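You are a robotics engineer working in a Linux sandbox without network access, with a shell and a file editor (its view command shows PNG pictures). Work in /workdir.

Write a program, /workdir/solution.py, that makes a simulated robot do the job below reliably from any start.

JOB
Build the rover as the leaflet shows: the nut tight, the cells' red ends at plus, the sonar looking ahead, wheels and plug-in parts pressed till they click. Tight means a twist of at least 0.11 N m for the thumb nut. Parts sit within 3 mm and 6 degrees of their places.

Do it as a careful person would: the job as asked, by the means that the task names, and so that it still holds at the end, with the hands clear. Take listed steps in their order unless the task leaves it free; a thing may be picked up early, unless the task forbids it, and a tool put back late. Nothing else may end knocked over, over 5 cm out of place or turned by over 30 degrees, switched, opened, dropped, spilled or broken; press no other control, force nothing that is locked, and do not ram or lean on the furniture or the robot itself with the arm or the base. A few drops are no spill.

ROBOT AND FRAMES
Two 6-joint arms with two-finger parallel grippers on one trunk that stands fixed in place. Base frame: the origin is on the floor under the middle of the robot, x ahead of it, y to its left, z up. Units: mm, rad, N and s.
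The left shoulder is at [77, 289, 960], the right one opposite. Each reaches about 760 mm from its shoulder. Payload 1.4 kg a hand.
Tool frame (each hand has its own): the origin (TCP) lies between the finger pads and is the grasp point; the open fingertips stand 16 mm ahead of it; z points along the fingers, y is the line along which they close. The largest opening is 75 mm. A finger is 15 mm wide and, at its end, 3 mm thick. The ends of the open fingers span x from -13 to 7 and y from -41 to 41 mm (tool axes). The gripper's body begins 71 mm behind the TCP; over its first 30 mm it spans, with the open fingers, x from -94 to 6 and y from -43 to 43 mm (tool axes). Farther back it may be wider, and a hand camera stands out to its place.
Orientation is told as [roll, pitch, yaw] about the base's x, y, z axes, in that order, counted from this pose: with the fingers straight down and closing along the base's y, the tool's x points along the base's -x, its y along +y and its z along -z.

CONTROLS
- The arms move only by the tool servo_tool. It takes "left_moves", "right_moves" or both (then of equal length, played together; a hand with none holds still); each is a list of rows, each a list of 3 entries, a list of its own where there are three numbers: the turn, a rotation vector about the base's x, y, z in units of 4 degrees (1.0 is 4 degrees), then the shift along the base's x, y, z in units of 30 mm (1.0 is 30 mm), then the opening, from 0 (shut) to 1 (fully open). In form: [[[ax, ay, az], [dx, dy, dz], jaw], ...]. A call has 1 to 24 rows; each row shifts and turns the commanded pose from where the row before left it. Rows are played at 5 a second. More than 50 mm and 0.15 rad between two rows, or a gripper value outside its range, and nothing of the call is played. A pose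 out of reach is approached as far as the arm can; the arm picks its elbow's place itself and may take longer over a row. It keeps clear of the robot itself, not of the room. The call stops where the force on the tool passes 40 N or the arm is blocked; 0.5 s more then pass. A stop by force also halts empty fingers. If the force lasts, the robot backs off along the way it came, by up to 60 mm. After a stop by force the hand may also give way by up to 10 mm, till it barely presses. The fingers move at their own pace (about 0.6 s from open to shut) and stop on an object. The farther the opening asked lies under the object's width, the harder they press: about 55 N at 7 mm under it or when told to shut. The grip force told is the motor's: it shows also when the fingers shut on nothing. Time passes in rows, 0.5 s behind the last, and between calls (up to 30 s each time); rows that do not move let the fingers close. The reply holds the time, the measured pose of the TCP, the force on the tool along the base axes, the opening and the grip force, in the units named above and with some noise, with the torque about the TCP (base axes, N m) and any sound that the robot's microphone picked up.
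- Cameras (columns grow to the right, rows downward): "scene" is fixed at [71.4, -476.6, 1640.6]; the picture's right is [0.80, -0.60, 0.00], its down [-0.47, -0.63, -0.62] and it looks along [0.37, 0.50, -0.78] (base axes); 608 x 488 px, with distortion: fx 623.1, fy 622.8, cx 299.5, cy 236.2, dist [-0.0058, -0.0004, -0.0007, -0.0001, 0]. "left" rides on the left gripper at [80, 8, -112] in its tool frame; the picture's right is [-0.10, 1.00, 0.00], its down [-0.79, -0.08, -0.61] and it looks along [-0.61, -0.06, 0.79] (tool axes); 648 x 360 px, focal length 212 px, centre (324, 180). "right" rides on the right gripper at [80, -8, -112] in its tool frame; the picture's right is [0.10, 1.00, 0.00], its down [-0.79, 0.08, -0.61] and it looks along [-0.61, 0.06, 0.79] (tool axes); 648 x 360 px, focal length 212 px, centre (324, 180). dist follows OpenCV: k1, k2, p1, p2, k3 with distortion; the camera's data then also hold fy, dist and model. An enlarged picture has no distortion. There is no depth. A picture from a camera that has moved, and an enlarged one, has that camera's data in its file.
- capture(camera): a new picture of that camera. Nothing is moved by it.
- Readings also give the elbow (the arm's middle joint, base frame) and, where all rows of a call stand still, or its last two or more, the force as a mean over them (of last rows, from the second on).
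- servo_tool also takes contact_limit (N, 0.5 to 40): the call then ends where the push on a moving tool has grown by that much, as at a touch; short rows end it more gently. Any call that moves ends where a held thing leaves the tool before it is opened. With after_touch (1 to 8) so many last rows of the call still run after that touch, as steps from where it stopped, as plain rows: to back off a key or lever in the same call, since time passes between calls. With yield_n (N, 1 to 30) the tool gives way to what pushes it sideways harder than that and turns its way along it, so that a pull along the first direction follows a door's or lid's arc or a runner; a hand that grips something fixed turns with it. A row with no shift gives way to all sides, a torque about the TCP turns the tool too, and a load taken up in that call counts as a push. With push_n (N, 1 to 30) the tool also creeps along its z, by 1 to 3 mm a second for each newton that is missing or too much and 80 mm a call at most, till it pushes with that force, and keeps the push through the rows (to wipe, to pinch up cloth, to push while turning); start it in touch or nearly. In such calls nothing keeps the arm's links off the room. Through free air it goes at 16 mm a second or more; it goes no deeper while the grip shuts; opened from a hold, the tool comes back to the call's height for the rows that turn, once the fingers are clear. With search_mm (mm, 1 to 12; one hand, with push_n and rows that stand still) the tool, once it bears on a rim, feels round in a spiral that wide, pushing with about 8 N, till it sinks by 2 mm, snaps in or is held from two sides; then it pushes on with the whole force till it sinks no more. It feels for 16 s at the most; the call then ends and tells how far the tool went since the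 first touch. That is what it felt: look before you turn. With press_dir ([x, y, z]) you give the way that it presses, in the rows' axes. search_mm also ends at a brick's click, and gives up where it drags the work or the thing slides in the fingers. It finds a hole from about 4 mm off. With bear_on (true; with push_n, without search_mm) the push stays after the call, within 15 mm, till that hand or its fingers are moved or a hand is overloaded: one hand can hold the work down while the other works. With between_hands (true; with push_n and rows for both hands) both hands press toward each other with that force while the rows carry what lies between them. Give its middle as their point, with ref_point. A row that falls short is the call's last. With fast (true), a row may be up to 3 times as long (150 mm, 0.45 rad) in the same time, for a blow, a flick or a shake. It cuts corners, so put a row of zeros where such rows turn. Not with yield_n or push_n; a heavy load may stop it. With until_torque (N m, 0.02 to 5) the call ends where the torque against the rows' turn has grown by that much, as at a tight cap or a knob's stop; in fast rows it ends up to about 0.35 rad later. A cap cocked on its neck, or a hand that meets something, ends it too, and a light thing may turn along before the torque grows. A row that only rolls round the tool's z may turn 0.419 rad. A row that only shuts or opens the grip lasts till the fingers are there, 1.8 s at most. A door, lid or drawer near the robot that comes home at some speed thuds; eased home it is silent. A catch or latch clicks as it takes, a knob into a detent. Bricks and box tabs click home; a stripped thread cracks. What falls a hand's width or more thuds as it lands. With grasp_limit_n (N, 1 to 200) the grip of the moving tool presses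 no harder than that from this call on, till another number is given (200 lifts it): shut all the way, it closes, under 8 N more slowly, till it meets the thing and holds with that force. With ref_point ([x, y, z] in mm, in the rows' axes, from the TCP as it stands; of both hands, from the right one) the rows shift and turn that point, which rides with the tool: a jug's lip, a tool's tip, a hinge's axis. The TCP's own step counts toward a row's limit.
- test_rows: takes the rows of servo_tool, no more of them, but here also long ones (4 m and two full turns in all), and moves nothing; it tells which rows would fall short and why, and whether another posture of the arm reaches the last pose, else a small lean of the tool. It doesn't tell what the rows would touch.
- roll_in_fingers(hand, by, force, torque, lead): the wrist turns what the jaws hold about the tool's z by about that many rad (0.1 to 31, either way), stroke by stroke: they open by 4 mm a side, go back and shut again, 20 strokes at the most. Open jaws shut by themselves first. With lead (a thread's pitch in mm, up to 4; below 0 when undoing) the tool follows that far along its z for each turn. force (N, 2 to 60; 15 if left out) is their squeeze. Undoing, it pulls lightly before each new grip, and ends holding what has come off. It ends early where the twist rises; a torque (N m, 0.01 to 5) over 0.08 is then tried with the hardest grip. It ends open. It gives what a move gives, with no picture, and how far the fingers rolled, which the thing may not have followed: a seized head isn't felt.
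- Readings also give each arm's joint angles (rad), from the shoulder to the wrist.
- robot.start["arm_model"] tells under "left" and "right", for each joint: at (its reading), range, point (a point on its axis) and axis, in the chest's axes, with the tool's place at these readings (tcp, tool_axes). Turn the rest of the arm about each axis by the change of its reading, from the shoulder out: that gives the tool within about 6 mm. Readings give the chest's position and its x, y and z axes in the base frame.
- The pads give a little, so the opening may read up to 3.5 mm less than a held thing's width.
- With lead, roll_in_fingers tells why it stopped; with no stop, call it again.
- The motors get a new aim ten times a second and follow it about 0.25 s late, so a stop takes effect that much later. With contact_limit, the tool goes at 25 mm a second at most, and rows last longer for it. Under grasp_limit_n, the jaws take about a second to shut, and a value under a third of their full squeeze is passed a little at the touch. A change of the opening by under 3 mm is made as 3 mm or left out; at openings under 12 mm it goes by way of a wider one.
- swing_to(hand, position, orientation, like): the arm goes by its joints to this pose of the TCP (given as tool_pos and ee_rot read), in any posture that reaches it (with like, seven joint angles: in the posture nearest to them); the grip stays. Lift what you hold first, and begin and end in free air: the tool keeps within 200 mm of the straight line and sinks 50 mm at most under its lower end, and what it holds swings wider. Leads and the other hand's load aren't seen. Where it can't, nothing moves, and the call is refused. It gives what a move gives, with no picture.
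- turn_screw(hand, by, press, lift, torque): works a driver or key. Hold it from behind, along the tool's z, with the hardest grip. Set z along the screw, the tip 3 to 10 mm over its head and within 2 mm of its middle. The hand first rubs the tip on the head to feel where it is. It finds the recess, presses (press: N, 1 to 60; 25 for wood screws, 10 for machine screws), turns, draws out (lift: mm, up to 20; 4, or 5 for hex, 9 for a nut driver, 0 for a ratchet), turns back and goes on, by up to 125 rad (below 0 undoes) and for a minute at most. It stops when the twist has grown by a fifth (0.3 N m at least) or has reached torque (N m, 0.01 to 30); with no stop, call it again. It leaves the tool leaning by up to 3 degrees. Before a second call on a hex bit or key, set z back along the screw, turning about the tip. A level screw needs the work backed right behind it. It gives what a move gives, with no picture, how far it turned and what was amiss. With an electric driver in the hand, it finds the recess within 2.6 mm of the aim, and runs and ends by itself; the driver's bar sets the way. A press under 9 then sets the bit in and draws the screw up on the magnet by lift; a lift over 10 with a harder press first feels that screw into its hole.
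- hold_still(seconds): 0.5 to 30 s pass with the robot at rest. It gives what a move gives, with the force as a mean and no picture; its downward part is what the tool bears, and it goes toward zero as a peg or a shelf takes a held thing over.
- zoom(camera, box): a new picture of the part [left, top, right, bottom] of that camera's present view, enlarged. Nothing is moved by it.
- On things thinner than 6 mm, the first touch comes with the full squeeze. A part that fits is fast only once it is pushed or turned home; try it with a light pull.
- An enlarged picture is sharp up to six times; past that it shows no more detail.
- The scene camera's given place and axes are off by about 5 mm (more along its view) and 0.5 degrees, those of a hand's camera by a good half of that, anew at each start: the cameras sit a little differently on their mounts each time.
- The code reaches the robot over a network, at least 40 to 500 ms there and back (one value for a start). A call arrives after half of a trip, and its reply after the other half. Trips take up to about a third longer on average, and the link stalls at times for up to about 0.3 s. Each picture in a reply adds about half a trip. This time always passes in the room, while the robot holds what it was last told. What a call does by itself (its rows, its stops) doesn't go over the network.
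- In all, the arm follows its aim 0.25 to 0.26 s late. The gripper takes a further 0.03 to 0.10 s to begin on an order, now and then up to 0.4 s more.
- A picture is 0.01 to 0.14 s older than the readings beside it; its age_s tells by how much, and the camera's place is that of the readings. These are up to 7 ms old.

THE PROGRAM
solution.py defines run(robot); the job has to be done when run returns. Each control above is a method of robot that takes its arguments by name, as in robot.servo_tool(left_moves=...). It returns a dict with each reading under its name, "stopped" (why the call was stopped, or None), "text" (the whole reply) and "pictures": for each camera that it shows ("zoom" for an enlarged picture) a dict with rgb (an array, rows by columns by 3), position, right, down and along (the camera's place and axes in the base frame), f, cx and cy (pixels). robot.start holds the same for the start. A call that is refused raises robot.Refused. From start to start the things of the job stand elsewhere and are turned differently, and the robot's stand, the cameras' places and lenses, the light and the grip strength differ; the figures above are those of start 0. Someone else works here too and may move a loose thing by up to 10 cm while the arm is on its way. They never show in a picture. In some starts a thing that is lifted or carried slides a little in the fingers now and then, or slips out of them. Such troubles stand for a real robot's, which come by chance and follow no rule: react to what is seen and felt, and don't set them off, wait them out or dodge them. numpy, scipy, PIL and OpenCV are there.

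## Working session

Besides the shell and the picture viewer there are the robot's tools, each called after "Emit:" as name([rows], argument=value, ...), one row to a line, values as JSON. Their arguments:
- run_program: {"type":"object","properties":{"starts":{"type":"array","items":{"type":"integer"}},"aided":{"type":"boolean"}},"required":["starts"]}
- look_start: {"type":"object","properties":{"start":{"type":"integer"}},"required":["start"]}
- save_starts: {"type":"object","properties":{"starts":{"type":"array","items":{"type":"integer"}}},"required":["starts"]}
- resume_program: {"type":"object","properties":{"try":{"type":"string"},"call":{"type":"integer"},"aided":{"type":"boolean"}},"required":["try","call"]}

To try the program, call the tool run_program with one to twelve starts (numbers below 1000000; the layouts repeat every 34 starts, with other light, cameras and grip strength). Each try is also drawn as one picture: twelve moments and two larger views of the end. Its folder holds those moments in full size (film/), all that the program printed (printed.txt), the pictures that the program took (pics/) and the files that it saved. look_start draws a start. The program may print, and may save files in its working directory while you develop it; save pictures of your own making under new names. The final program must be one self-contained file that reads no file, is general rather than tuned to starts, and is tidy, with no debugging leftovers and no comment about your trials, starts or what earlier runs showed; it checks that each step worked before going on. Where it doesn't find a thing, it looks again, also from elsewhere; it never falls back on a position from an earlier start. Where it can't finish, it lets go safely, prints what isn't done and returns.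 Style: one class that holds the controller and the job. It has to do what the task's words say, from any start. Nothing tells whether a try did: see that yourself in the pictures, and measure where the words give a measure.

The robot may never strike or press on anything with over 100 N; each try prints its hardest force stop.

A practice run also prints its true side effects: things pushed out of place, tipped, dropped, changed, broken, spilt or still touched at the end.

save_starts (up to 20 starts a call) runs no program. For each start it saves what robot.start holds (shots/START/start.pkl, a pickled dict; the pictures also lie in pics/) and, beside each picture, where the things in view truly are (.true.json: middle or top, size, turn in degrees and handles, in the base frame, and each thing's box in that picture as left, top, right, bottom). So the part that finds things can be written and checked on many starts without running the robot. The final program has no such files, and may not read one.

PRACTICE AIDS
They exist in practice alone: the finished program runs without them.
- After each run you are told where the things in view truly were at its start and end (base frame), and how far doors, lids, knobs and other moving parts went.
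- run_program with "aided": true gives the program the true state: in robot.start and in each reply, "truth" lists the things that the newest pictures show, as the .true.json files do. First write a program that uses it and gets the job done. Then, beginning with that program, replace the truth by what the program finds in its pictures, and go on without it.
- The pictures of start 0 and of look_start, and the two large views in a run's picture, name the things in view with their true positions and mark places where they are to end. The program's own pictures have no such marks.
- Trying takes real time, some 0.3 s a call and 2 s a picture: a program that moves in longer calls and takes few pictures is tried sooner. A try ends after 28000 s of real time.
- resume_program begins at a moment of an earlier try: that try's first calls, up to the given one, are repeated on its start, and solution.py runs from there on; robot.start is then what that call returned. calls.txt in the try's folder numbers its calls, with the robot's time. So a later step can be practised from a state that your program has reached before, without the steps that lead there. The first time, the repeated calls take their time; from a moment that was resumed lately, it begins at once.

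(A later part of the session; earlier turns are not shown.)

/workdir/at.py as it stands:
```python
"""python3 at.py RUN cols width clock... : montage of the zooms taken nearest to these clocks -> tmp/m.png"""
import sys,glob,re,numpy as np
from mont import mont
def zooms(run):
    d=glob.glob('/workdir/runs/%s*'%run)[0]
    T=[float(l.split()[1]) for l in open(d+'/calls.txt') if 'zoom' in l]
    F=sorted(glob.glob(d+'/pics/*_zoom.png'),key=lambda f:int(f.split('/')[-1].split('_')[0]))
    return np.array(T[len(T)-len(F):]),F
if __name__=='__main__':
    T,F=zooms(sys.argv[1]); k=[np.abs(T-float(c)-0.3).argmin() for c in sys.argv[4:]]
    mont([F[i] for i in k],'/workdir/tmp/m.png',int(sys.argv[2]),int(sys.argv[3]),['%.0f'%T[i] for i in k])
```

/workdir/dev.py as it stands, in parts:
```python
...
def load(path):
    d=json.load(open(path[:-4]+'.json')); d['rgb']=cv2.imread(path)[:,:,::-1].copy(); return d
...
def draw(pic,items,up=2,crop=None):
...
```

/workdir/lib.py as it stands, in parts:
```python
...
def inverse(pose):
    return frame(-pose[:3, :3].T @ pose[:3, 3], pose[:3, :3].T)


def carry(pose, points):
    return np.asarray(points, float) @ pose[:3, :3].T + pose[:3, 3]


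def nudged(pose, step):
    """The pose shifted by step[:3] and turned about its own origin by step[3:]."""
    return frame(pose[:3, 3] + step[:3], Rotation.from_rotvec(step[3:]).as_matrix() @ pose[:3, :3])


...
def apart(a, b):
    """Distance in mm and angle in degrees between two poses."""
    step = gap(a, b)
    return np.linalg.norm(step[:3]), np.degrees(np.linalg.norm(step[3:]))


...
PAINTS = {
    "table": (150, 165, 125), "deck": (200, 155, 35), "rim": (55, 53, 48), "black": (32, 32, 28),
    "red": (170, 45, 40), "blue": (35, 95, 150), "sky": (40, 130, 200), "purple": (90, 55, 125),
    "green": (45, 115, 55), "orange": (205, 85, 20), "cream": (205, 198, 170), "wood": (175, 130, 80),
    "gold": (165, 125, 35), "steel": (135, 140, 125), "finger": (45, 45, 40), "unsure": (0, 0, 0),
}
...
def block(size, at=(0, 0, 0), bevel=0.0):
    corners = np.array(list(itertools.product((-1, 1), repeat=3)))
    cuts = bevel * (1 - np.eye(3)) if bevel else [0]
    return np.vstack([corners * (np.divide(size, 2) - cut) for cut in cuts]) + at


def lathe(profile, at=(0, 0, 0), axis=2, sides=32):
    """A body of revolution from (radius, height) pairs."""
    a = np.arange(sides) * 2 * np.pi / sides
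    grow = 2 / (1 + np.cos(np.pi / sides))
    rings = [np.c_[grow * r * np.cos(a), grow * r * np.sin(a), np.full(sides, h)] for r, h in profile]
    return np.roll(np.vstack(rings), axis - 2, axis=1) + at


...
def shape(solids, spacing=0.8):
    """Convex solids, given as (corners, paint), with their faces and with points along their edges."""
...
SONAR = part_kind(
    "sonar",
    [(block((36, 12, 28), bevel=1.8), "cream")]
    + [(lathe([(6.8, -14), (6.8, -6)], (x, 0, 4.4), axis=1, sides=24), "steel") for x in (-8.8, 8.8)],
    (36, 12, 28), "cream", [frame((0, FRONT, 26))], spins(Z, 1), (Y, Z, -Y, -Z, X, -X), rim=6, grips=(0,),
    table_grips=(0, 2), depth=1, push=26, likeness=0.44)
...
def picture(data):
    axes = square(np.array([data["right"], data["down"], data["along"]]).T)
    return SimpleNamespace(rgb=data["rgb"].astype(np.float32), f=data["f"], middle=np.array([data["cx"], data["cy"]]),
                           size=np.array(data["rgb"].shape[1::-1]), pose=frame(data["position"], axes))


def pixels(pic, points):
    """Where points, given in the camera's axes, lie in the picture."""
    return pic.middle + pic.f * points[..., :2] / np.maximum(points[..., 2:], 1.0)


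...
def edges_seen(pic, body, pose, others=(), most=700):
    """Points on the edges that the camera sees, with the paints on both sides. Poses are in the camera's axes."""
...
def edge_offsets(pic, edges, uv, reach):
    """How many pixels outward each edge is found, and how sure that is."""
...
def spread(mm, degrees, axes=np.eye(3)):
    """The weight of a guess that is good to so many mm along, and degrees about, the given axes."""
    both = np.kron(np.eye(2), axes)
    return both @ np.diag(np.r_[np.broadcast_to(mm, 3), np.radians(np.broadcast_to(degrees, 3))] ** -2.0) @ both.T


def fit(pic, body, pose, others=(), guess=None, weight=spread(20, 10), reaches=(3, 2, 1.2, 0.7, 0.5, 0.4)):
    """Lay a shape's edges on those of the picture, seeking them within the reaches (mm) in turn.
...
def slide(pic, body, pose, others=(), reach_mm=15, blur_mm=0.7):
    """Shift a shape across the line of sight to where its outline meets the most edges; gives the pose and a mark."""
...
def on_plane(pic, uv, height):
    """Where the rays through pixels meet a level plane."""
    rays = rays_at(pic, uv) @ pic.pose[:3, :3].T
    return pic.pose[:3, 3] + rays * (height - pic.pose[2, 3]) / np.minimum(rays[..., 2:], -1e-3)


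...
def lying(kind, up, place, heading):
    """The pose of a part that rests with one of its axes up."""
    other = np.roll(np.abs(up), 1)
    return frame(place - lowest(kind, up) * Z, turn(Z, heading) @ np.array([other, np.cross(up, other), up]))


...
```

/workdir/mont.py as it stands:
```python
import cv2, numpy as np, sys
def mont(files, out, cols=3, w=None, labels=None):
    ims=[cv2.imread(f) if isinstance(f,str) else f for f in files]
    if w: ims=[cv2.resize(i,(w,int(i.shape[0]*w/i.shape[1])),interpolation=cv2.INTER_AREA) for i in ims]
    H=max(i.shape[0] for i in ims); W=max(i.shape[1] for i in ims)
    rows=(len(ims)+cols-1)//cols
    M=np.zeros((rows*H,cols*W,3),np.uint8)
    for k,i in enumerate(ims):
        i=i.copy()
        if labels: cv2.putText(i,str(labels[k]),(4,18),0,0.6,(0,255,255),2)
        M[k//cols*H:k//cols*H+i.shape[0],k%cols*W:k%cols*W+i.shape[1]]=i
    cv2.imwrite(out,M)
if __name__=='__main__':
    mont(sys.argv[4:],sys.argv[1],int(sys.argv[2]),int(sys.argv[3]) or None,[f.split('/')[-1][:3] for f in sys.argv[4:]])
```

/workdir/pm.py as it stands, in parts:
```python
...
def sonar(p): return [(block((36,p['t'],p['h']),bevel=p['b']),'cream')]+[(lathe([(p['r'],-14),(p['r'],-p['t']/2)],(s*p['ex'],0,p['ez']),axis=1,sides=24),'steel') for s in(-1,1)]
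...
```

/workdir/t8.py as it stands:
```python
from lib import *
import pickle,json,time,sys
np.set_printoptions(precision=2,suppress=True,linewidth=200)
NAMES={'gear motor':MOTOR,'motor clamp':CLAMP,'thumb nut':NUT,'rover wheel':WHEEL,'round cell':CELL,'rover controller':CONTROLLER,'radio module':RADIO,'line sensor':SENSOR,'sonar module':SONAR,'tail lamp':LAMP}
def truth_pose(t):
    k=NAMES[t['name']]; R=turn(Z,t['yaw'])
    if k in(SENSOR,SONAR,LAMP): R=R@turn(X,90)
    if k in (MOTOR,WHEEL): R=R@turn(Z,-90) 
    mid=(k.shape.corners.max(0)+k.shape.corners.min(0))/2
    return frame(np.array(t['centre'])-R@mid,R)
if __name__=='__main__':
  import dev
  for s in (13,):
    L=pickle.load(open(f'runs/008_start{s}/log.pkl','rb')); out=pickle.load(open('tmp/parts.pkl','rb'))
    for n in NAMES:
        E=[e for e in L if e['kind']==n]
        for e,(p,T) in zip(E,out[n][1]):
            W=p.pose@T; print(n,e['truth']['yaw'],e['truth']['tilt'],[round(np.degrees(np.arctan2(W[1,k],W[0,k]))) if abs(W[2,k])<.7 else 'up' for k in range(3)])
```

View /workdir/tmp/m.png

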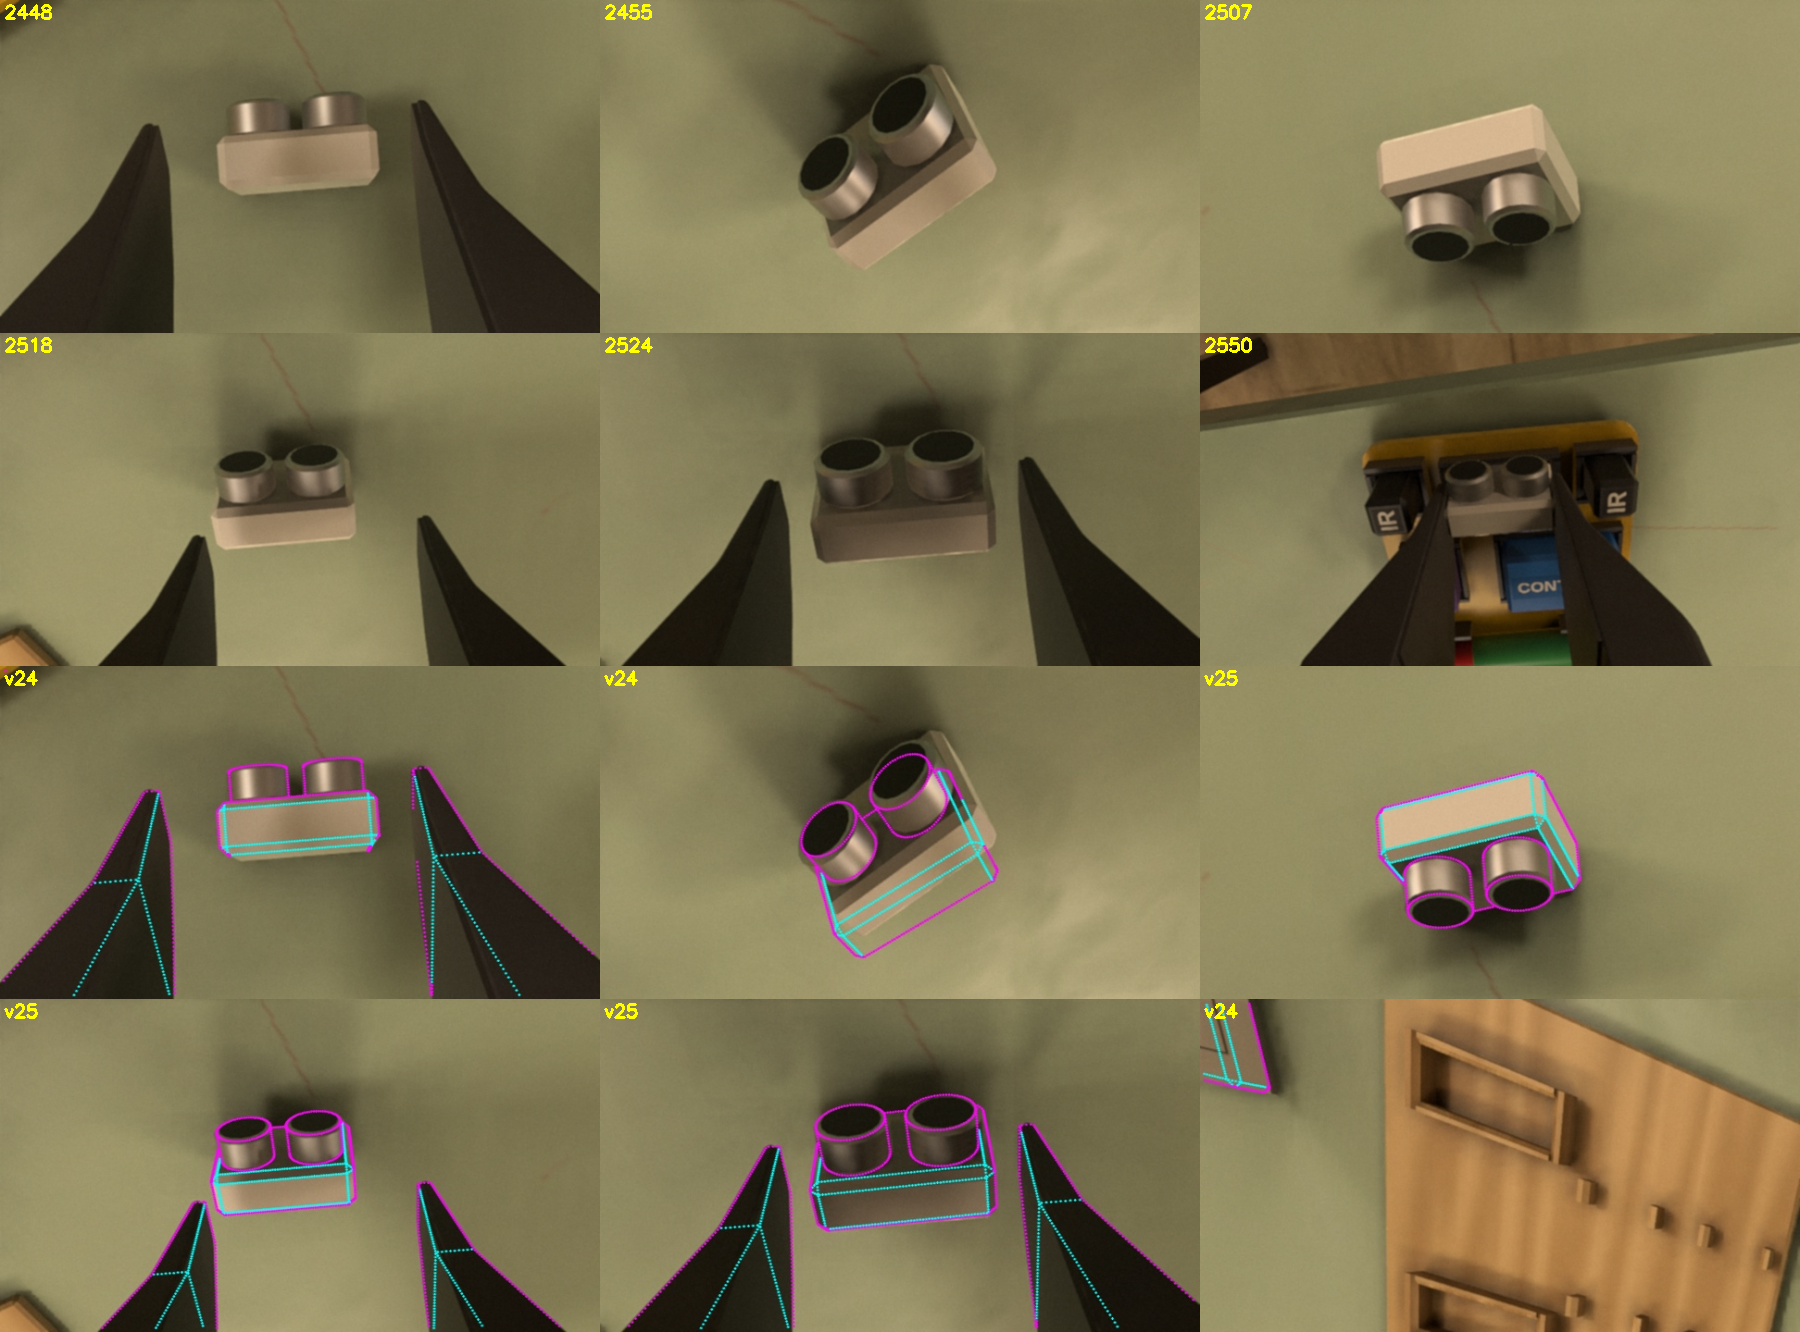

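```bash
cd /workdir; cat calib.py | head -50; cat t27.py; cat src/b_shapes.py | sed -n 1,78p; ls runs/059_start0/*.pkl runs/060_start0/*.pkl | grep ends | tr '\n' ' '
```

```text
from lib import *
import dev,pickle,glob
np.set_printoptions(precision=2,suppress=True,linewidth=200)
def ids(solids,spacing=0.8):
    out=[];base=0
    for corners,paint in solids:
        hull=ConvexHull(corners); faces=hull.equations
        for i,others in enumerate(hull.neighbors):
            for k,j in enumerate(others):
                if i<j and faces[i,:3]@faces[j,:3]<0.9999:
                    ia,ib=np.delete(hull.simplices[i],k); n=max(1,round(np.linalg.norm(corners[ib]-corners[ia])/spacing))
                    out+=[(base+ia,base+ib,(t+.5)/n) for t in range(n)]
        base+=len(corners)
    return np.array(out)
def calibrate(fn,P,views,free=None,iters=3,reaches=(1.5,1,0.6),others=None,weight=spread(20,10)):
    """views: list of [pic,pose] or [pic,pose,others]"""
    free=free or list(P)
    for it in range(iters):
        S=fn(P); B=shape(S); I=ids(S); V0=np.vstack([c for c,_ in S]); D=[]
        for k in free:
            d=(np.vstack([c for c,_ in fn(dict(P,**{k:P[k]+1e-3}))])-V0)/1e-3
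            D.append(d[I[:,0].astype(int)]*(1-I[:,2:])+d[I[:,1].astype(int)]*I[:,2:])
        D=np.array(D); A=np.eye(len(free))*0.5; b=np.zeros(len(free)); sc=[]
        for v in views:
            r=fit(v[0],B,v[1],v[2] if len(v)>2 else (),reaches=reaches,weight=weight); sc.append(r.score)
            if r.score<0.2: continue
            v[1]=r.pose; J=slopes(v[0],r.edges,r.pose)
            K=np.einsum('kij,ij->ik',D[:,r.edges.index],J[:,:3]@r.pose[:3,:3])
            s=v[0].f/np.median(carry(r.pose,r.edges.points)[:,2])
            w=r.sure/(1+(r.misses/max(1,(0.6 if it<iters-1 else 0.25)*s))**2)**2/10
            N=(J.T*w)@J+weight; K2=K-J@np.linalg.solve(N,(J.T*w)@K)
            A+=(K2.T*w)@K2; b+=(K2.T*w)@r.misses
        d=np.linalg.solve(A,b)
        for k,x in zip(free,d): P[k]=P[k]+x
    print('scores',np.percentile(sc,[0,10,50,100]),', '.join(f'{k}={P[k]:.2f}' for k in free))
    return P
from devbot import *
import dev
V=pickle.load(open('tmp/sonar.pkl','rb')); outs=[]
for d,l in V:
    pic=SimpleNamespace(**d); R=[fit(pic,SONAR.shape,p,[],None,spread(0.5,1),(1.0,0.7)) for p in (l,l@frame(axes=turn(Y,180)))]
    R2=[fit(pic,SONAR.shape,p,[],None,spread(3,3)) for p in (l,l@frame(axes=turn(Y,180)))]
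    print([(round(r.score,2),round(r.metal,1)) for r in R+R2]); outs.append(dev.draw(pic,[(SONAR.shape,R2[0].pose)],1))
cv2.imwrite('tmp/m.png',np.vstack([np.hstack(outs[k:k+2]) for k in (0,2,4)]))

# ---------------------------------------------------------------- shapes

PAINTS = {
    "table": (150, 165, 125), "deck": (200, 155, 35), "rim": (55, 53, 48), "black": (32, 32, 28),
    "red": (170, 45, 40), "blue": (35, 95, 150), "sky": (40, 130, 200), "purple": (90, 55, 125),
    "green": (45, 115, 55), "orange": (205, 85, 20), "cream": (205, 198, 170), "wood": (175, 130, 80),
    "gold": (165, 125, 35), "steel": (135, 140, 125), "finger": (45, 45, 40), "unsure": (0, 0, 0),
}
PAINT = {name: i for i, name in enumerate(PAINTS)}
PALETTE = np.array(list(PAINTS.values()), float)


def block(size, at=(0, 0, 0), bevel=0.0):
    corners = np.array(list(itertools.product((-1, 1), repeat=3)))
    cuts = bevel * (1 - np.eye(3)) if bevel else [0]
    return np.vstack([corners * (np.divide(size, 2) - cut) for cut in cuts]) + at


def lathe(profile, at=(0, 0, 0), axis=2, sides=32):
    """A body of revolution from (radius, height) pairs."""
    a = np.arange(sides) * 2 * np.pi / sides
    grow = 2 / (1 + np.cos(np.pi / sides))
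    rings = [np.c_[grow * r * np.cos(a), grow * r * np.sin(a), np.full(sides, h)] for r, h in profile]
    return np.roll(np.vstack(rings), axis - 2, axis=1) + at


def plate(width, length, radius, low, high):
    a = np.radians(np.linspace(0, 90, 4))
    arc = np.c_[width / 2 - radius + radius * np.cos(a), length / 2 - radius + radius * np.sin(a)]
    return np.array([(sx * x, sy * y, z) for x, y in arc for sx in (-1, 1) for sy in (-1, 1) for z in (low, high)])


def shape(solids, spacing=0.8):
    """Convex solids, given as (corners, paint), with their faces and with points along their edges."""
    planes, starts, paints, edge_rows = [], [], [], []
    for corners, paint in solids:
        hull = ConvexHull(corners)
        faces = hull.equations
        starts.append(sum(map(len, planes)))
        planes.append(faces[np.unique(faces.round(4) + 0.0, axis=0, return_index=True)[1]])
        paints.append(PAINT[paint])
        for i, others in enumerate(hull.neighbors):
            for k, j in enumerate(others):
                if i < j and faces[i, :3] @ faces[j, :3] < 0.9999:
                    a, b = corners[np.delete(hull.simplices[i], k)]
                    n = max(1, round(np.linalg.norm(b - a) / spacing))
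                    points = a + (np.arange(n)[:, None] + 0.5) / n * (b - a)
                    facts = np.r_[unit(b - a), faces[i, :3], faces[j, :3], PAINT[paint]]
                    edge_rows.append(np.c_[points, np.tile(facts, (n, 1))])
    rows = np.vstack(edge_rows)
    bodies = [corners for corners, _ in solids]
    corners = np.vstack(bodies)
    return SimpleNamespace(
        planes=planes, paints=paints, bodies=bodies, corners=corners[ConvexHull(corners).vertices],
        middles=np.array([(b.min(0) + b.max(0)) / 2 for b in bodies]),
        radii=np.array([np.linalg.norm(np.ptp(b, axis=0)) / 2 for b in bodies]),
        points=rows[:, :3], tangents=rows[:, 3:6], left=rows[:, 6:9], right=rows[:, 9:12],
        paint=rows[:, 12].astype(int))


def cast(world, eye, rays):
    """How far unit rays from the eye go till they meet one of the (shape, pose) pairs, and the paint there."""
    depth, paint = np.full(len(rays), np.inf), np.full(len(rays), PAINT["table"])
    for body, pose in world:
        origin, local = carry(inverse(pose), eye), rays @ pose[:3, :3]
        toward = body.middles - origin
        near = np.sum(toward ** 2, axis=1) - (local @ toward.T) ** 2 < body.radii ** 2
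        for k in np.flatnonzero(near.any(axis=0)):
            rows, faces = np.flatnonzero(near[:, k]), body.planes[k]
            slope = local[rows] @ faces[:, :3].T
            reach = -(faces[:, :3] @ origin + faces[:, 3]) / np.where(slope == 0, 1e-12, slope)
            enter = np.where(slope < 0, reach, -np.inf).max(axis=1)
            leave = np.where(slope >= 0, reach, np.inf).min(axis=1)
            hit = (enter < leave) & (enter > 0) & (enter < depth[rows])
            depth[rows[hit]], paint[rows[hit]] = enter[hit], body.paints[k]
    return depth, paint

runs/059_start0/v106_ends.pkl runs/059_start0/v117_ends.pkl runs/059_start0/v181_ends.pkl runs/059_start0/v188_ends.pkl runs/059_start0/v198_ends.pkl runs/059_start0/v202_ends.pkl runs/060_start0/v099_ends.pkl runs/060_start0/v108_ends.pkl runs/060_start0/v146_ends.pkl runs/060_start0/v153_ends.pkl runs/060_start0/v169_ends.pkl 
```

```bash
cd /workdir; cat > t28.py <<'E'
from devbot import *
import dev,json
from at import zooms
def model(P):
    r,x,z,L,d,c,bev,W,T,H=[P[k] for k in 'r x z L d c bev W T H'.split()]
    return shape([(block((W,T,H),bevel=bev),'cream')]+[s for xx in(-x,x) for s in((lathe([(r-c,-L),(r,-L+c),(r,-6)],(xx,0,z),axis=1,sides=24),'steel'),(lathe([(d,-L-.05),(d,-7)],(xx,0,z),axis=1,sides=24),'black'))],0.6)
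P=dict(r=6.9,x=8.8,z=4.4,L=14,d=5.3,c=0.8,bev=1.8,W=36,T=12,H=28)
if not os.path.exists('tmp/sonar2.pkl'):
    V=[]; B=model(P)
    for run,c,up in [('060',2447.8,Z),('060',2454.3,Z),('060',2506.5,Z),('060',2517.5,Z),('060',2524.1,Z),('060',2352,Y),('060',2405.4,Y),('060',2418.8,Y),('059',2651.4,Y),('059',2694.1,Y)]:
        T,F=zooms(run); f=F[np.abs(T-c-.3).argmin()]; d=json.load(open(f[:-4]+'.json')); d['rgb']=cv2.imread(f)[...,::-1].copy(); pic=picture(d)
        place=on_plane(pic,pic.size/2,752.); place[2]=740; tries=[]
        for h in range(0,360,10):
            pose=lying(SONAR,up,place,h); tries.append(slide(pic,B,inverse(pic.pose)@pose,(),22,1.0))
        R=[fit(pic,B,p,(),None,spread(25,6),(4,3,3,2,2,1.2,.7,.5,.4)) for p,_ in sorted(tries,key=lambda t:-t[1])[:10]]; r=max(R,key=lambda r:r.score); print(run,c,round(r.score,2),r.pose[:3,3]); pic.__dict__.pop('slopes',0); V.append([pic,r.pose])
    pickle.dump(V,open('tmp/sonar2.pkl','wb'))
V=pickle.load(open('tmp/sonar2.pkl','rb'))
def sc(P,keep=False):
    B=model(P); R=[fit(v[0],B,v[1],(),None,spread(10,4),(1,.6,.4)) for v in V]
    if keep:
        for v,r in zip(V,R): v[1]=r.pose
    return np.array([r.score for r in R])
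for step in (.4,.2):
    for k in 'd c r L z x bev'.split():
        xs=P[k]+step*np.arange(-2,3); xs=xs[xs>0.05]; ys=[sc(dict(P,**{k:x})).mean() for x in xs]; P[k]=round(xs[np.argmax(ys)],2); print(k,P[k],np.round(ys,3).tolist()); sc(P,True)
print(P,sc(P)); B=model(P)
outs=[cv2.resize(dev.draw(v[0],[(B,v[1])],1)[:,140:500],(360,360)) for v in V]
cv2.imwrite('tmp/m.png',np.vstack([np.hstack(outs[k:k+5]) for k in (0,5)]))
E
OMP_NUM_THREADS=1 python3 t28.py
```

```text
060 2447.8 0.52 [  3.55 -13.33 195.69]
060 2454.3 0.41 [-10.3  -57.9  134.67]
060 2506.5 0.47 [ -34.14 -113.79  228.56]
060 2517.5 0.48 [ -7.37 -28.79 173.98]
060 2524.1 0.47 [  0.78 -13.21 153.49]
060 2352 0.51 [-42.91 -61.21 201.3 ]
060 2405.4 0.27 [ 42.07 -77.49 243.86]
060 2418.8 0.46 [ 12.16 -71.79 579.05]
059 2651.4 0.43 [-21.36 -61.76 156.58]
059 2694.1 0.41 [  9.06 -51.47 166.17]
d 5.7 [0.433, 0.434, 0.445, 0.454, 0.448]
c 1.2 [0.446, 0.451, 0.458, 0.422]
r 7.3 [0.403, 0.417, 0.452, 0.453, 0.437]
L 14.4 [0.437, 0.443, 0.453, 0.467, 0.452]
z 4.4 [0.468, 0.469, 0.47, 0.465, 0.453]
x 8.8 [0.391, 0.432, 0.47, 0.459, 0.412]
bev 1.8 [0.438, 0.461, 0.47, 0.446, 0.417]
d 5.9 [0.454, 0.465, 0.47, 0.476, 0.463]
c 1.2 [0.448, 0.47, 0.476, 0.47, 0.456]
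r 7.3 [0.469, 0.47, 0.477, 0.464, 0.446]
L 14.4 [0.47, 0.478, 0.479, 0.46, 0.45]
z 4.6 [0.471, 0.475, 0.479, 0.482, 0.48]
x 9.0 [0.433, 0.459, 0.485, 0.49, 0.469]
bev 1.6 [0.489, 0.492, 0.486, 0.462, 0.459]
{'r': np.float64(7.3), 'x': np.float64(9.0), 'z': np.float64(4.6), 'L': np.float64(14.4), 'd': np.float64(5.9), 'c': np.float64(1.2), 'bev': np.float64(1.6), 'W': 36, 'T': 12, 'H': 28} [0.56 0.51 0.59 0.55 0.58 0.56 0.27 0.44 0.41 0.43]
```

View /workdir/tmp/m.png

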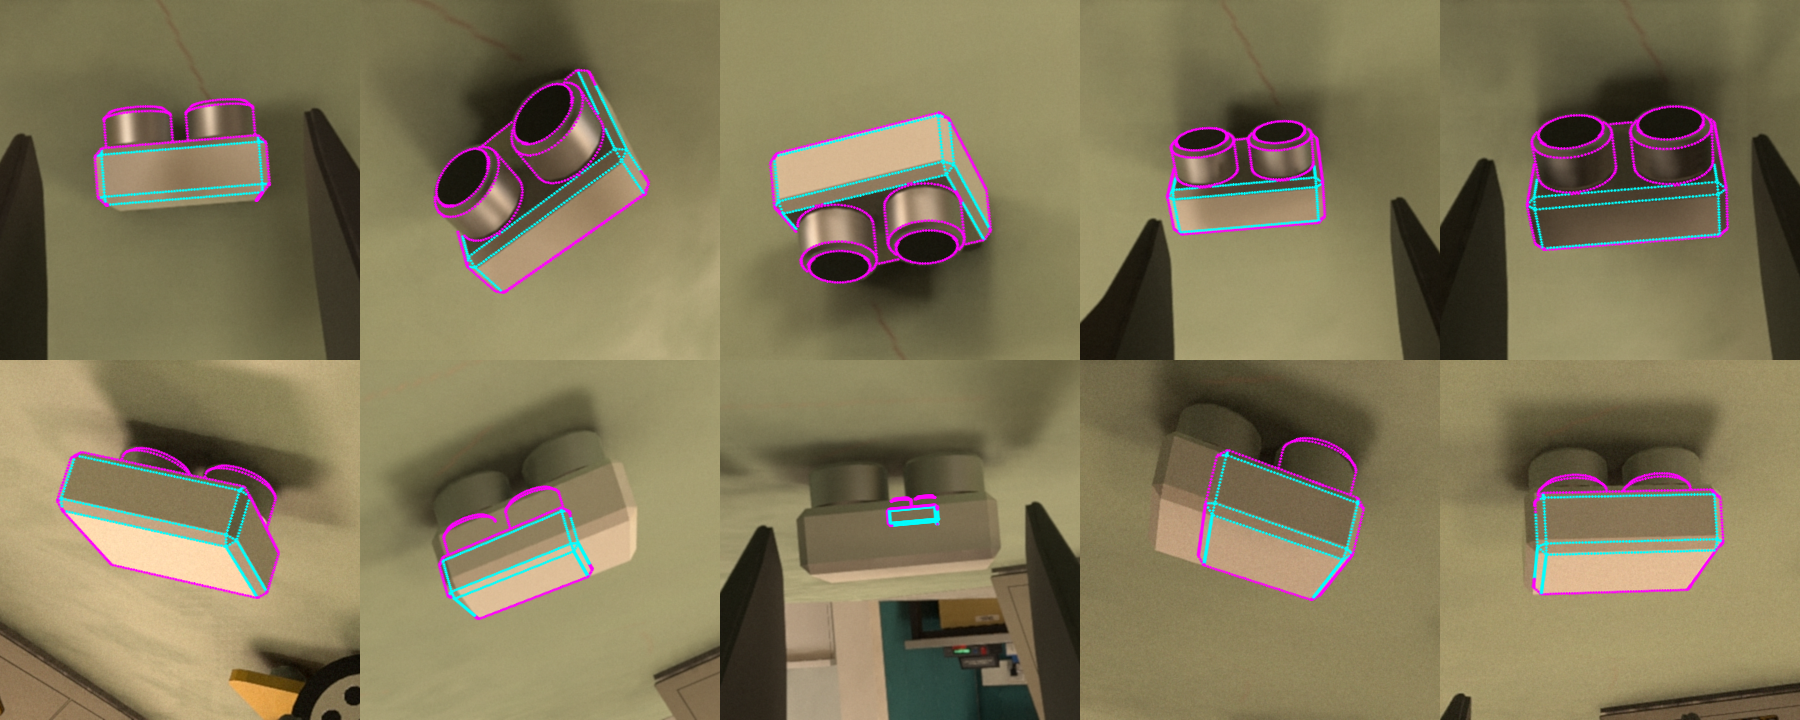

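```bash
cd /workdir; cat > t29.py <<'E'
from devbot import *
import dev
exec(open('t28.py').read().split("P=dict")[0].split('from at import zooms')[1])
V=pickle.load(open('tmp/sonar2.pkl','rb'))[:6]+[[SimpleNamespace(**d),l] for d,l in pickle.load(open('tmp/sonar.pkl','rb'))]
for f in ['059_start0/v181','059_start0/v188','059_start0/v198','059_start0/v202','060_start0/v146','060_start0/v153']:
    pose,d=pickle.load(open('runs/%s_ends.pkl'%f,'rb')); pic=SimpleNamespace(**d); V.append([pic,inverse(pic.pose)@pose])
for v in V: v[0].rgb=v[0].rgb.astype(np.float32)
P=dict(r=7.2,x=9,z=4.6,L=14.3,d=5.8,c=1.1,bev=1.7,W=36,T=12,H=28)
def sc(P,keep=False):
    B=model(P); R=[fit(v[0],B,v[1],(),None,spread(4,2),(1,.6,.4)) for v in V]
    if keep:
        for v,r in zip(V,R): v[1]=r.pose
    return np.array([r.score for r in R])
sc(P,True)
for k in 'r c L z x d bev'.split():
    xs=P[k]+.2*np.arange(-2,3); ys=[sc(dict(P,**{k:x})).mean() for x in xs]; P[k]=round(float(xs[np.argmax(ys)]),2); print(k,P[k],np.round(ys,3).tolist()); sc(P,True)
print(P,sc(P)); B=model(P); N=list(PAINTS); S=collections.defaultdict(list); rng=np.random.default_rng(0)
for pic,pose in V:
  for wrong in (0,1,1,1):
    p=fit(pic,B,nudged(pose,np.r_[rng.normal(size=2)*7,0,rng.normal(size=3)*.2]),(),None,spread(2,2),(2,1,.6,.4)).pose if wrong else pose
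    if wrong and apart(p,pose)[0]<3: continue
    e=edges_seen(pic,B,p); scale=pic.f/p[2,3]; o,s=edge_offsets(pic,e,pixels(pic,carry(p,e.points)),max(2,round(.4*scale))); m=s*np.exp(-.5*(o/max(1,.2*scale))**2)
    for i,j,c,x in zip(e.inner,e.outer,e.crease,m): S[N[i],N[j],bool(c),wrong].append(x)
for k in sorted(S):
    if not k[3]: print(k[:3],len(S[k])//len(V),'right %.2f wrong %.2f'%(np.mean(S[k]),np.mean(S[(*k[:3],1)] or [0])))
pickle.dump(V,open('tmp/sonar3.pkl','wb'))
E
OMP_NUM_THREADS=1 python3 t29.py
```

```text
r 7.4 [0.493, 0.513, 0.536, 0.54, 0.534]
c 0.7 [0.554, 0.546, 0.541, 0.532, 0.512]
L 14.5 [0.529, 0.547, 0.552, 0.553, 0.518]
z 4.8 [0.531, 0.545, 0.554, 0.555, 0.551]
x 9.0 [0.522, 0.551, 0.556, 0.53, 0.496]
d 5.8 [0.539, 0.547, 0.557, 0.551, 0.542]
bev 1.7 [0.538, 0.553, 0.557, 0.546, 0.528]
{'r': 7.4, 'x': 9.0, 'z': 4.8, 'L': 14.5, 'd': 5.8, 'c': 0.7, 'bev': 1.7, 'W': 36, 'T': 12, 'H': 28} [0.37 0.48 0.55 0.49 0.53 0.62 0.6  0.62 0.6  0.58 0.61 0.62 0.58 0.57 0.56 0.54 0.62 0.51]
('black', 'steel', False) 17 right 0.91 wrong 0.07
('cream', 'cream', True) 267 right 0.42 wrong 0.06
('cream', 'steel', False) 43 right 0.71 wrong 0.11
('cream', 'table', False) 182 right 0.56 wrong 0.07
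('steel', 'cream', False) 25 right 0.33 wrong 0.09
('steel', 'steel', False) 39 right 0.42 wrong 0.10
('steel', 'table', False) 111 right 0.50 wrong 0.08
```

```bash
cd /workdir; ls; wc -l src/*.py
```

```text
__pycache__
at.py
build.py
calib.py
chk.py
crop.py
dev.py
devbot.py
ed.py
harness.py
kin.py
lg.sh
lib.py
mont.py
pics
plot.py
pm.py
runs
shots
sol_full.py
solution.py
src
start0
t1.py
t10.py
t11.py
t12.py
t13.py
t14.out
t14.py
t15.py
t16.py
t17.py
t18.py
t19.py
t2.py
t20.py
t21.py
t22.py
t23.py
t24.py
t25.py
t26.py
t27.py
t28.py
t29.py
t3.py
t4.py
t5.py
t6.py
t7.py
t8.py
t9.py
tmp
    68 src/a_geom.py
    78 src/b_shapes.py
   142 src/c_models.py
   170 src/d_vision.py
    52 src/d_wtints.py
   221 src/e_arm.py
   343 src/f_motion.py
   190 src/g_see.py
   152 src/g_survey.py
   113 src/h_plan.py
    95 src/h_station.py
   275 src/i_handle.py
   189 src/j_steps.py
   147 src/k_job.py
  2235 total
```

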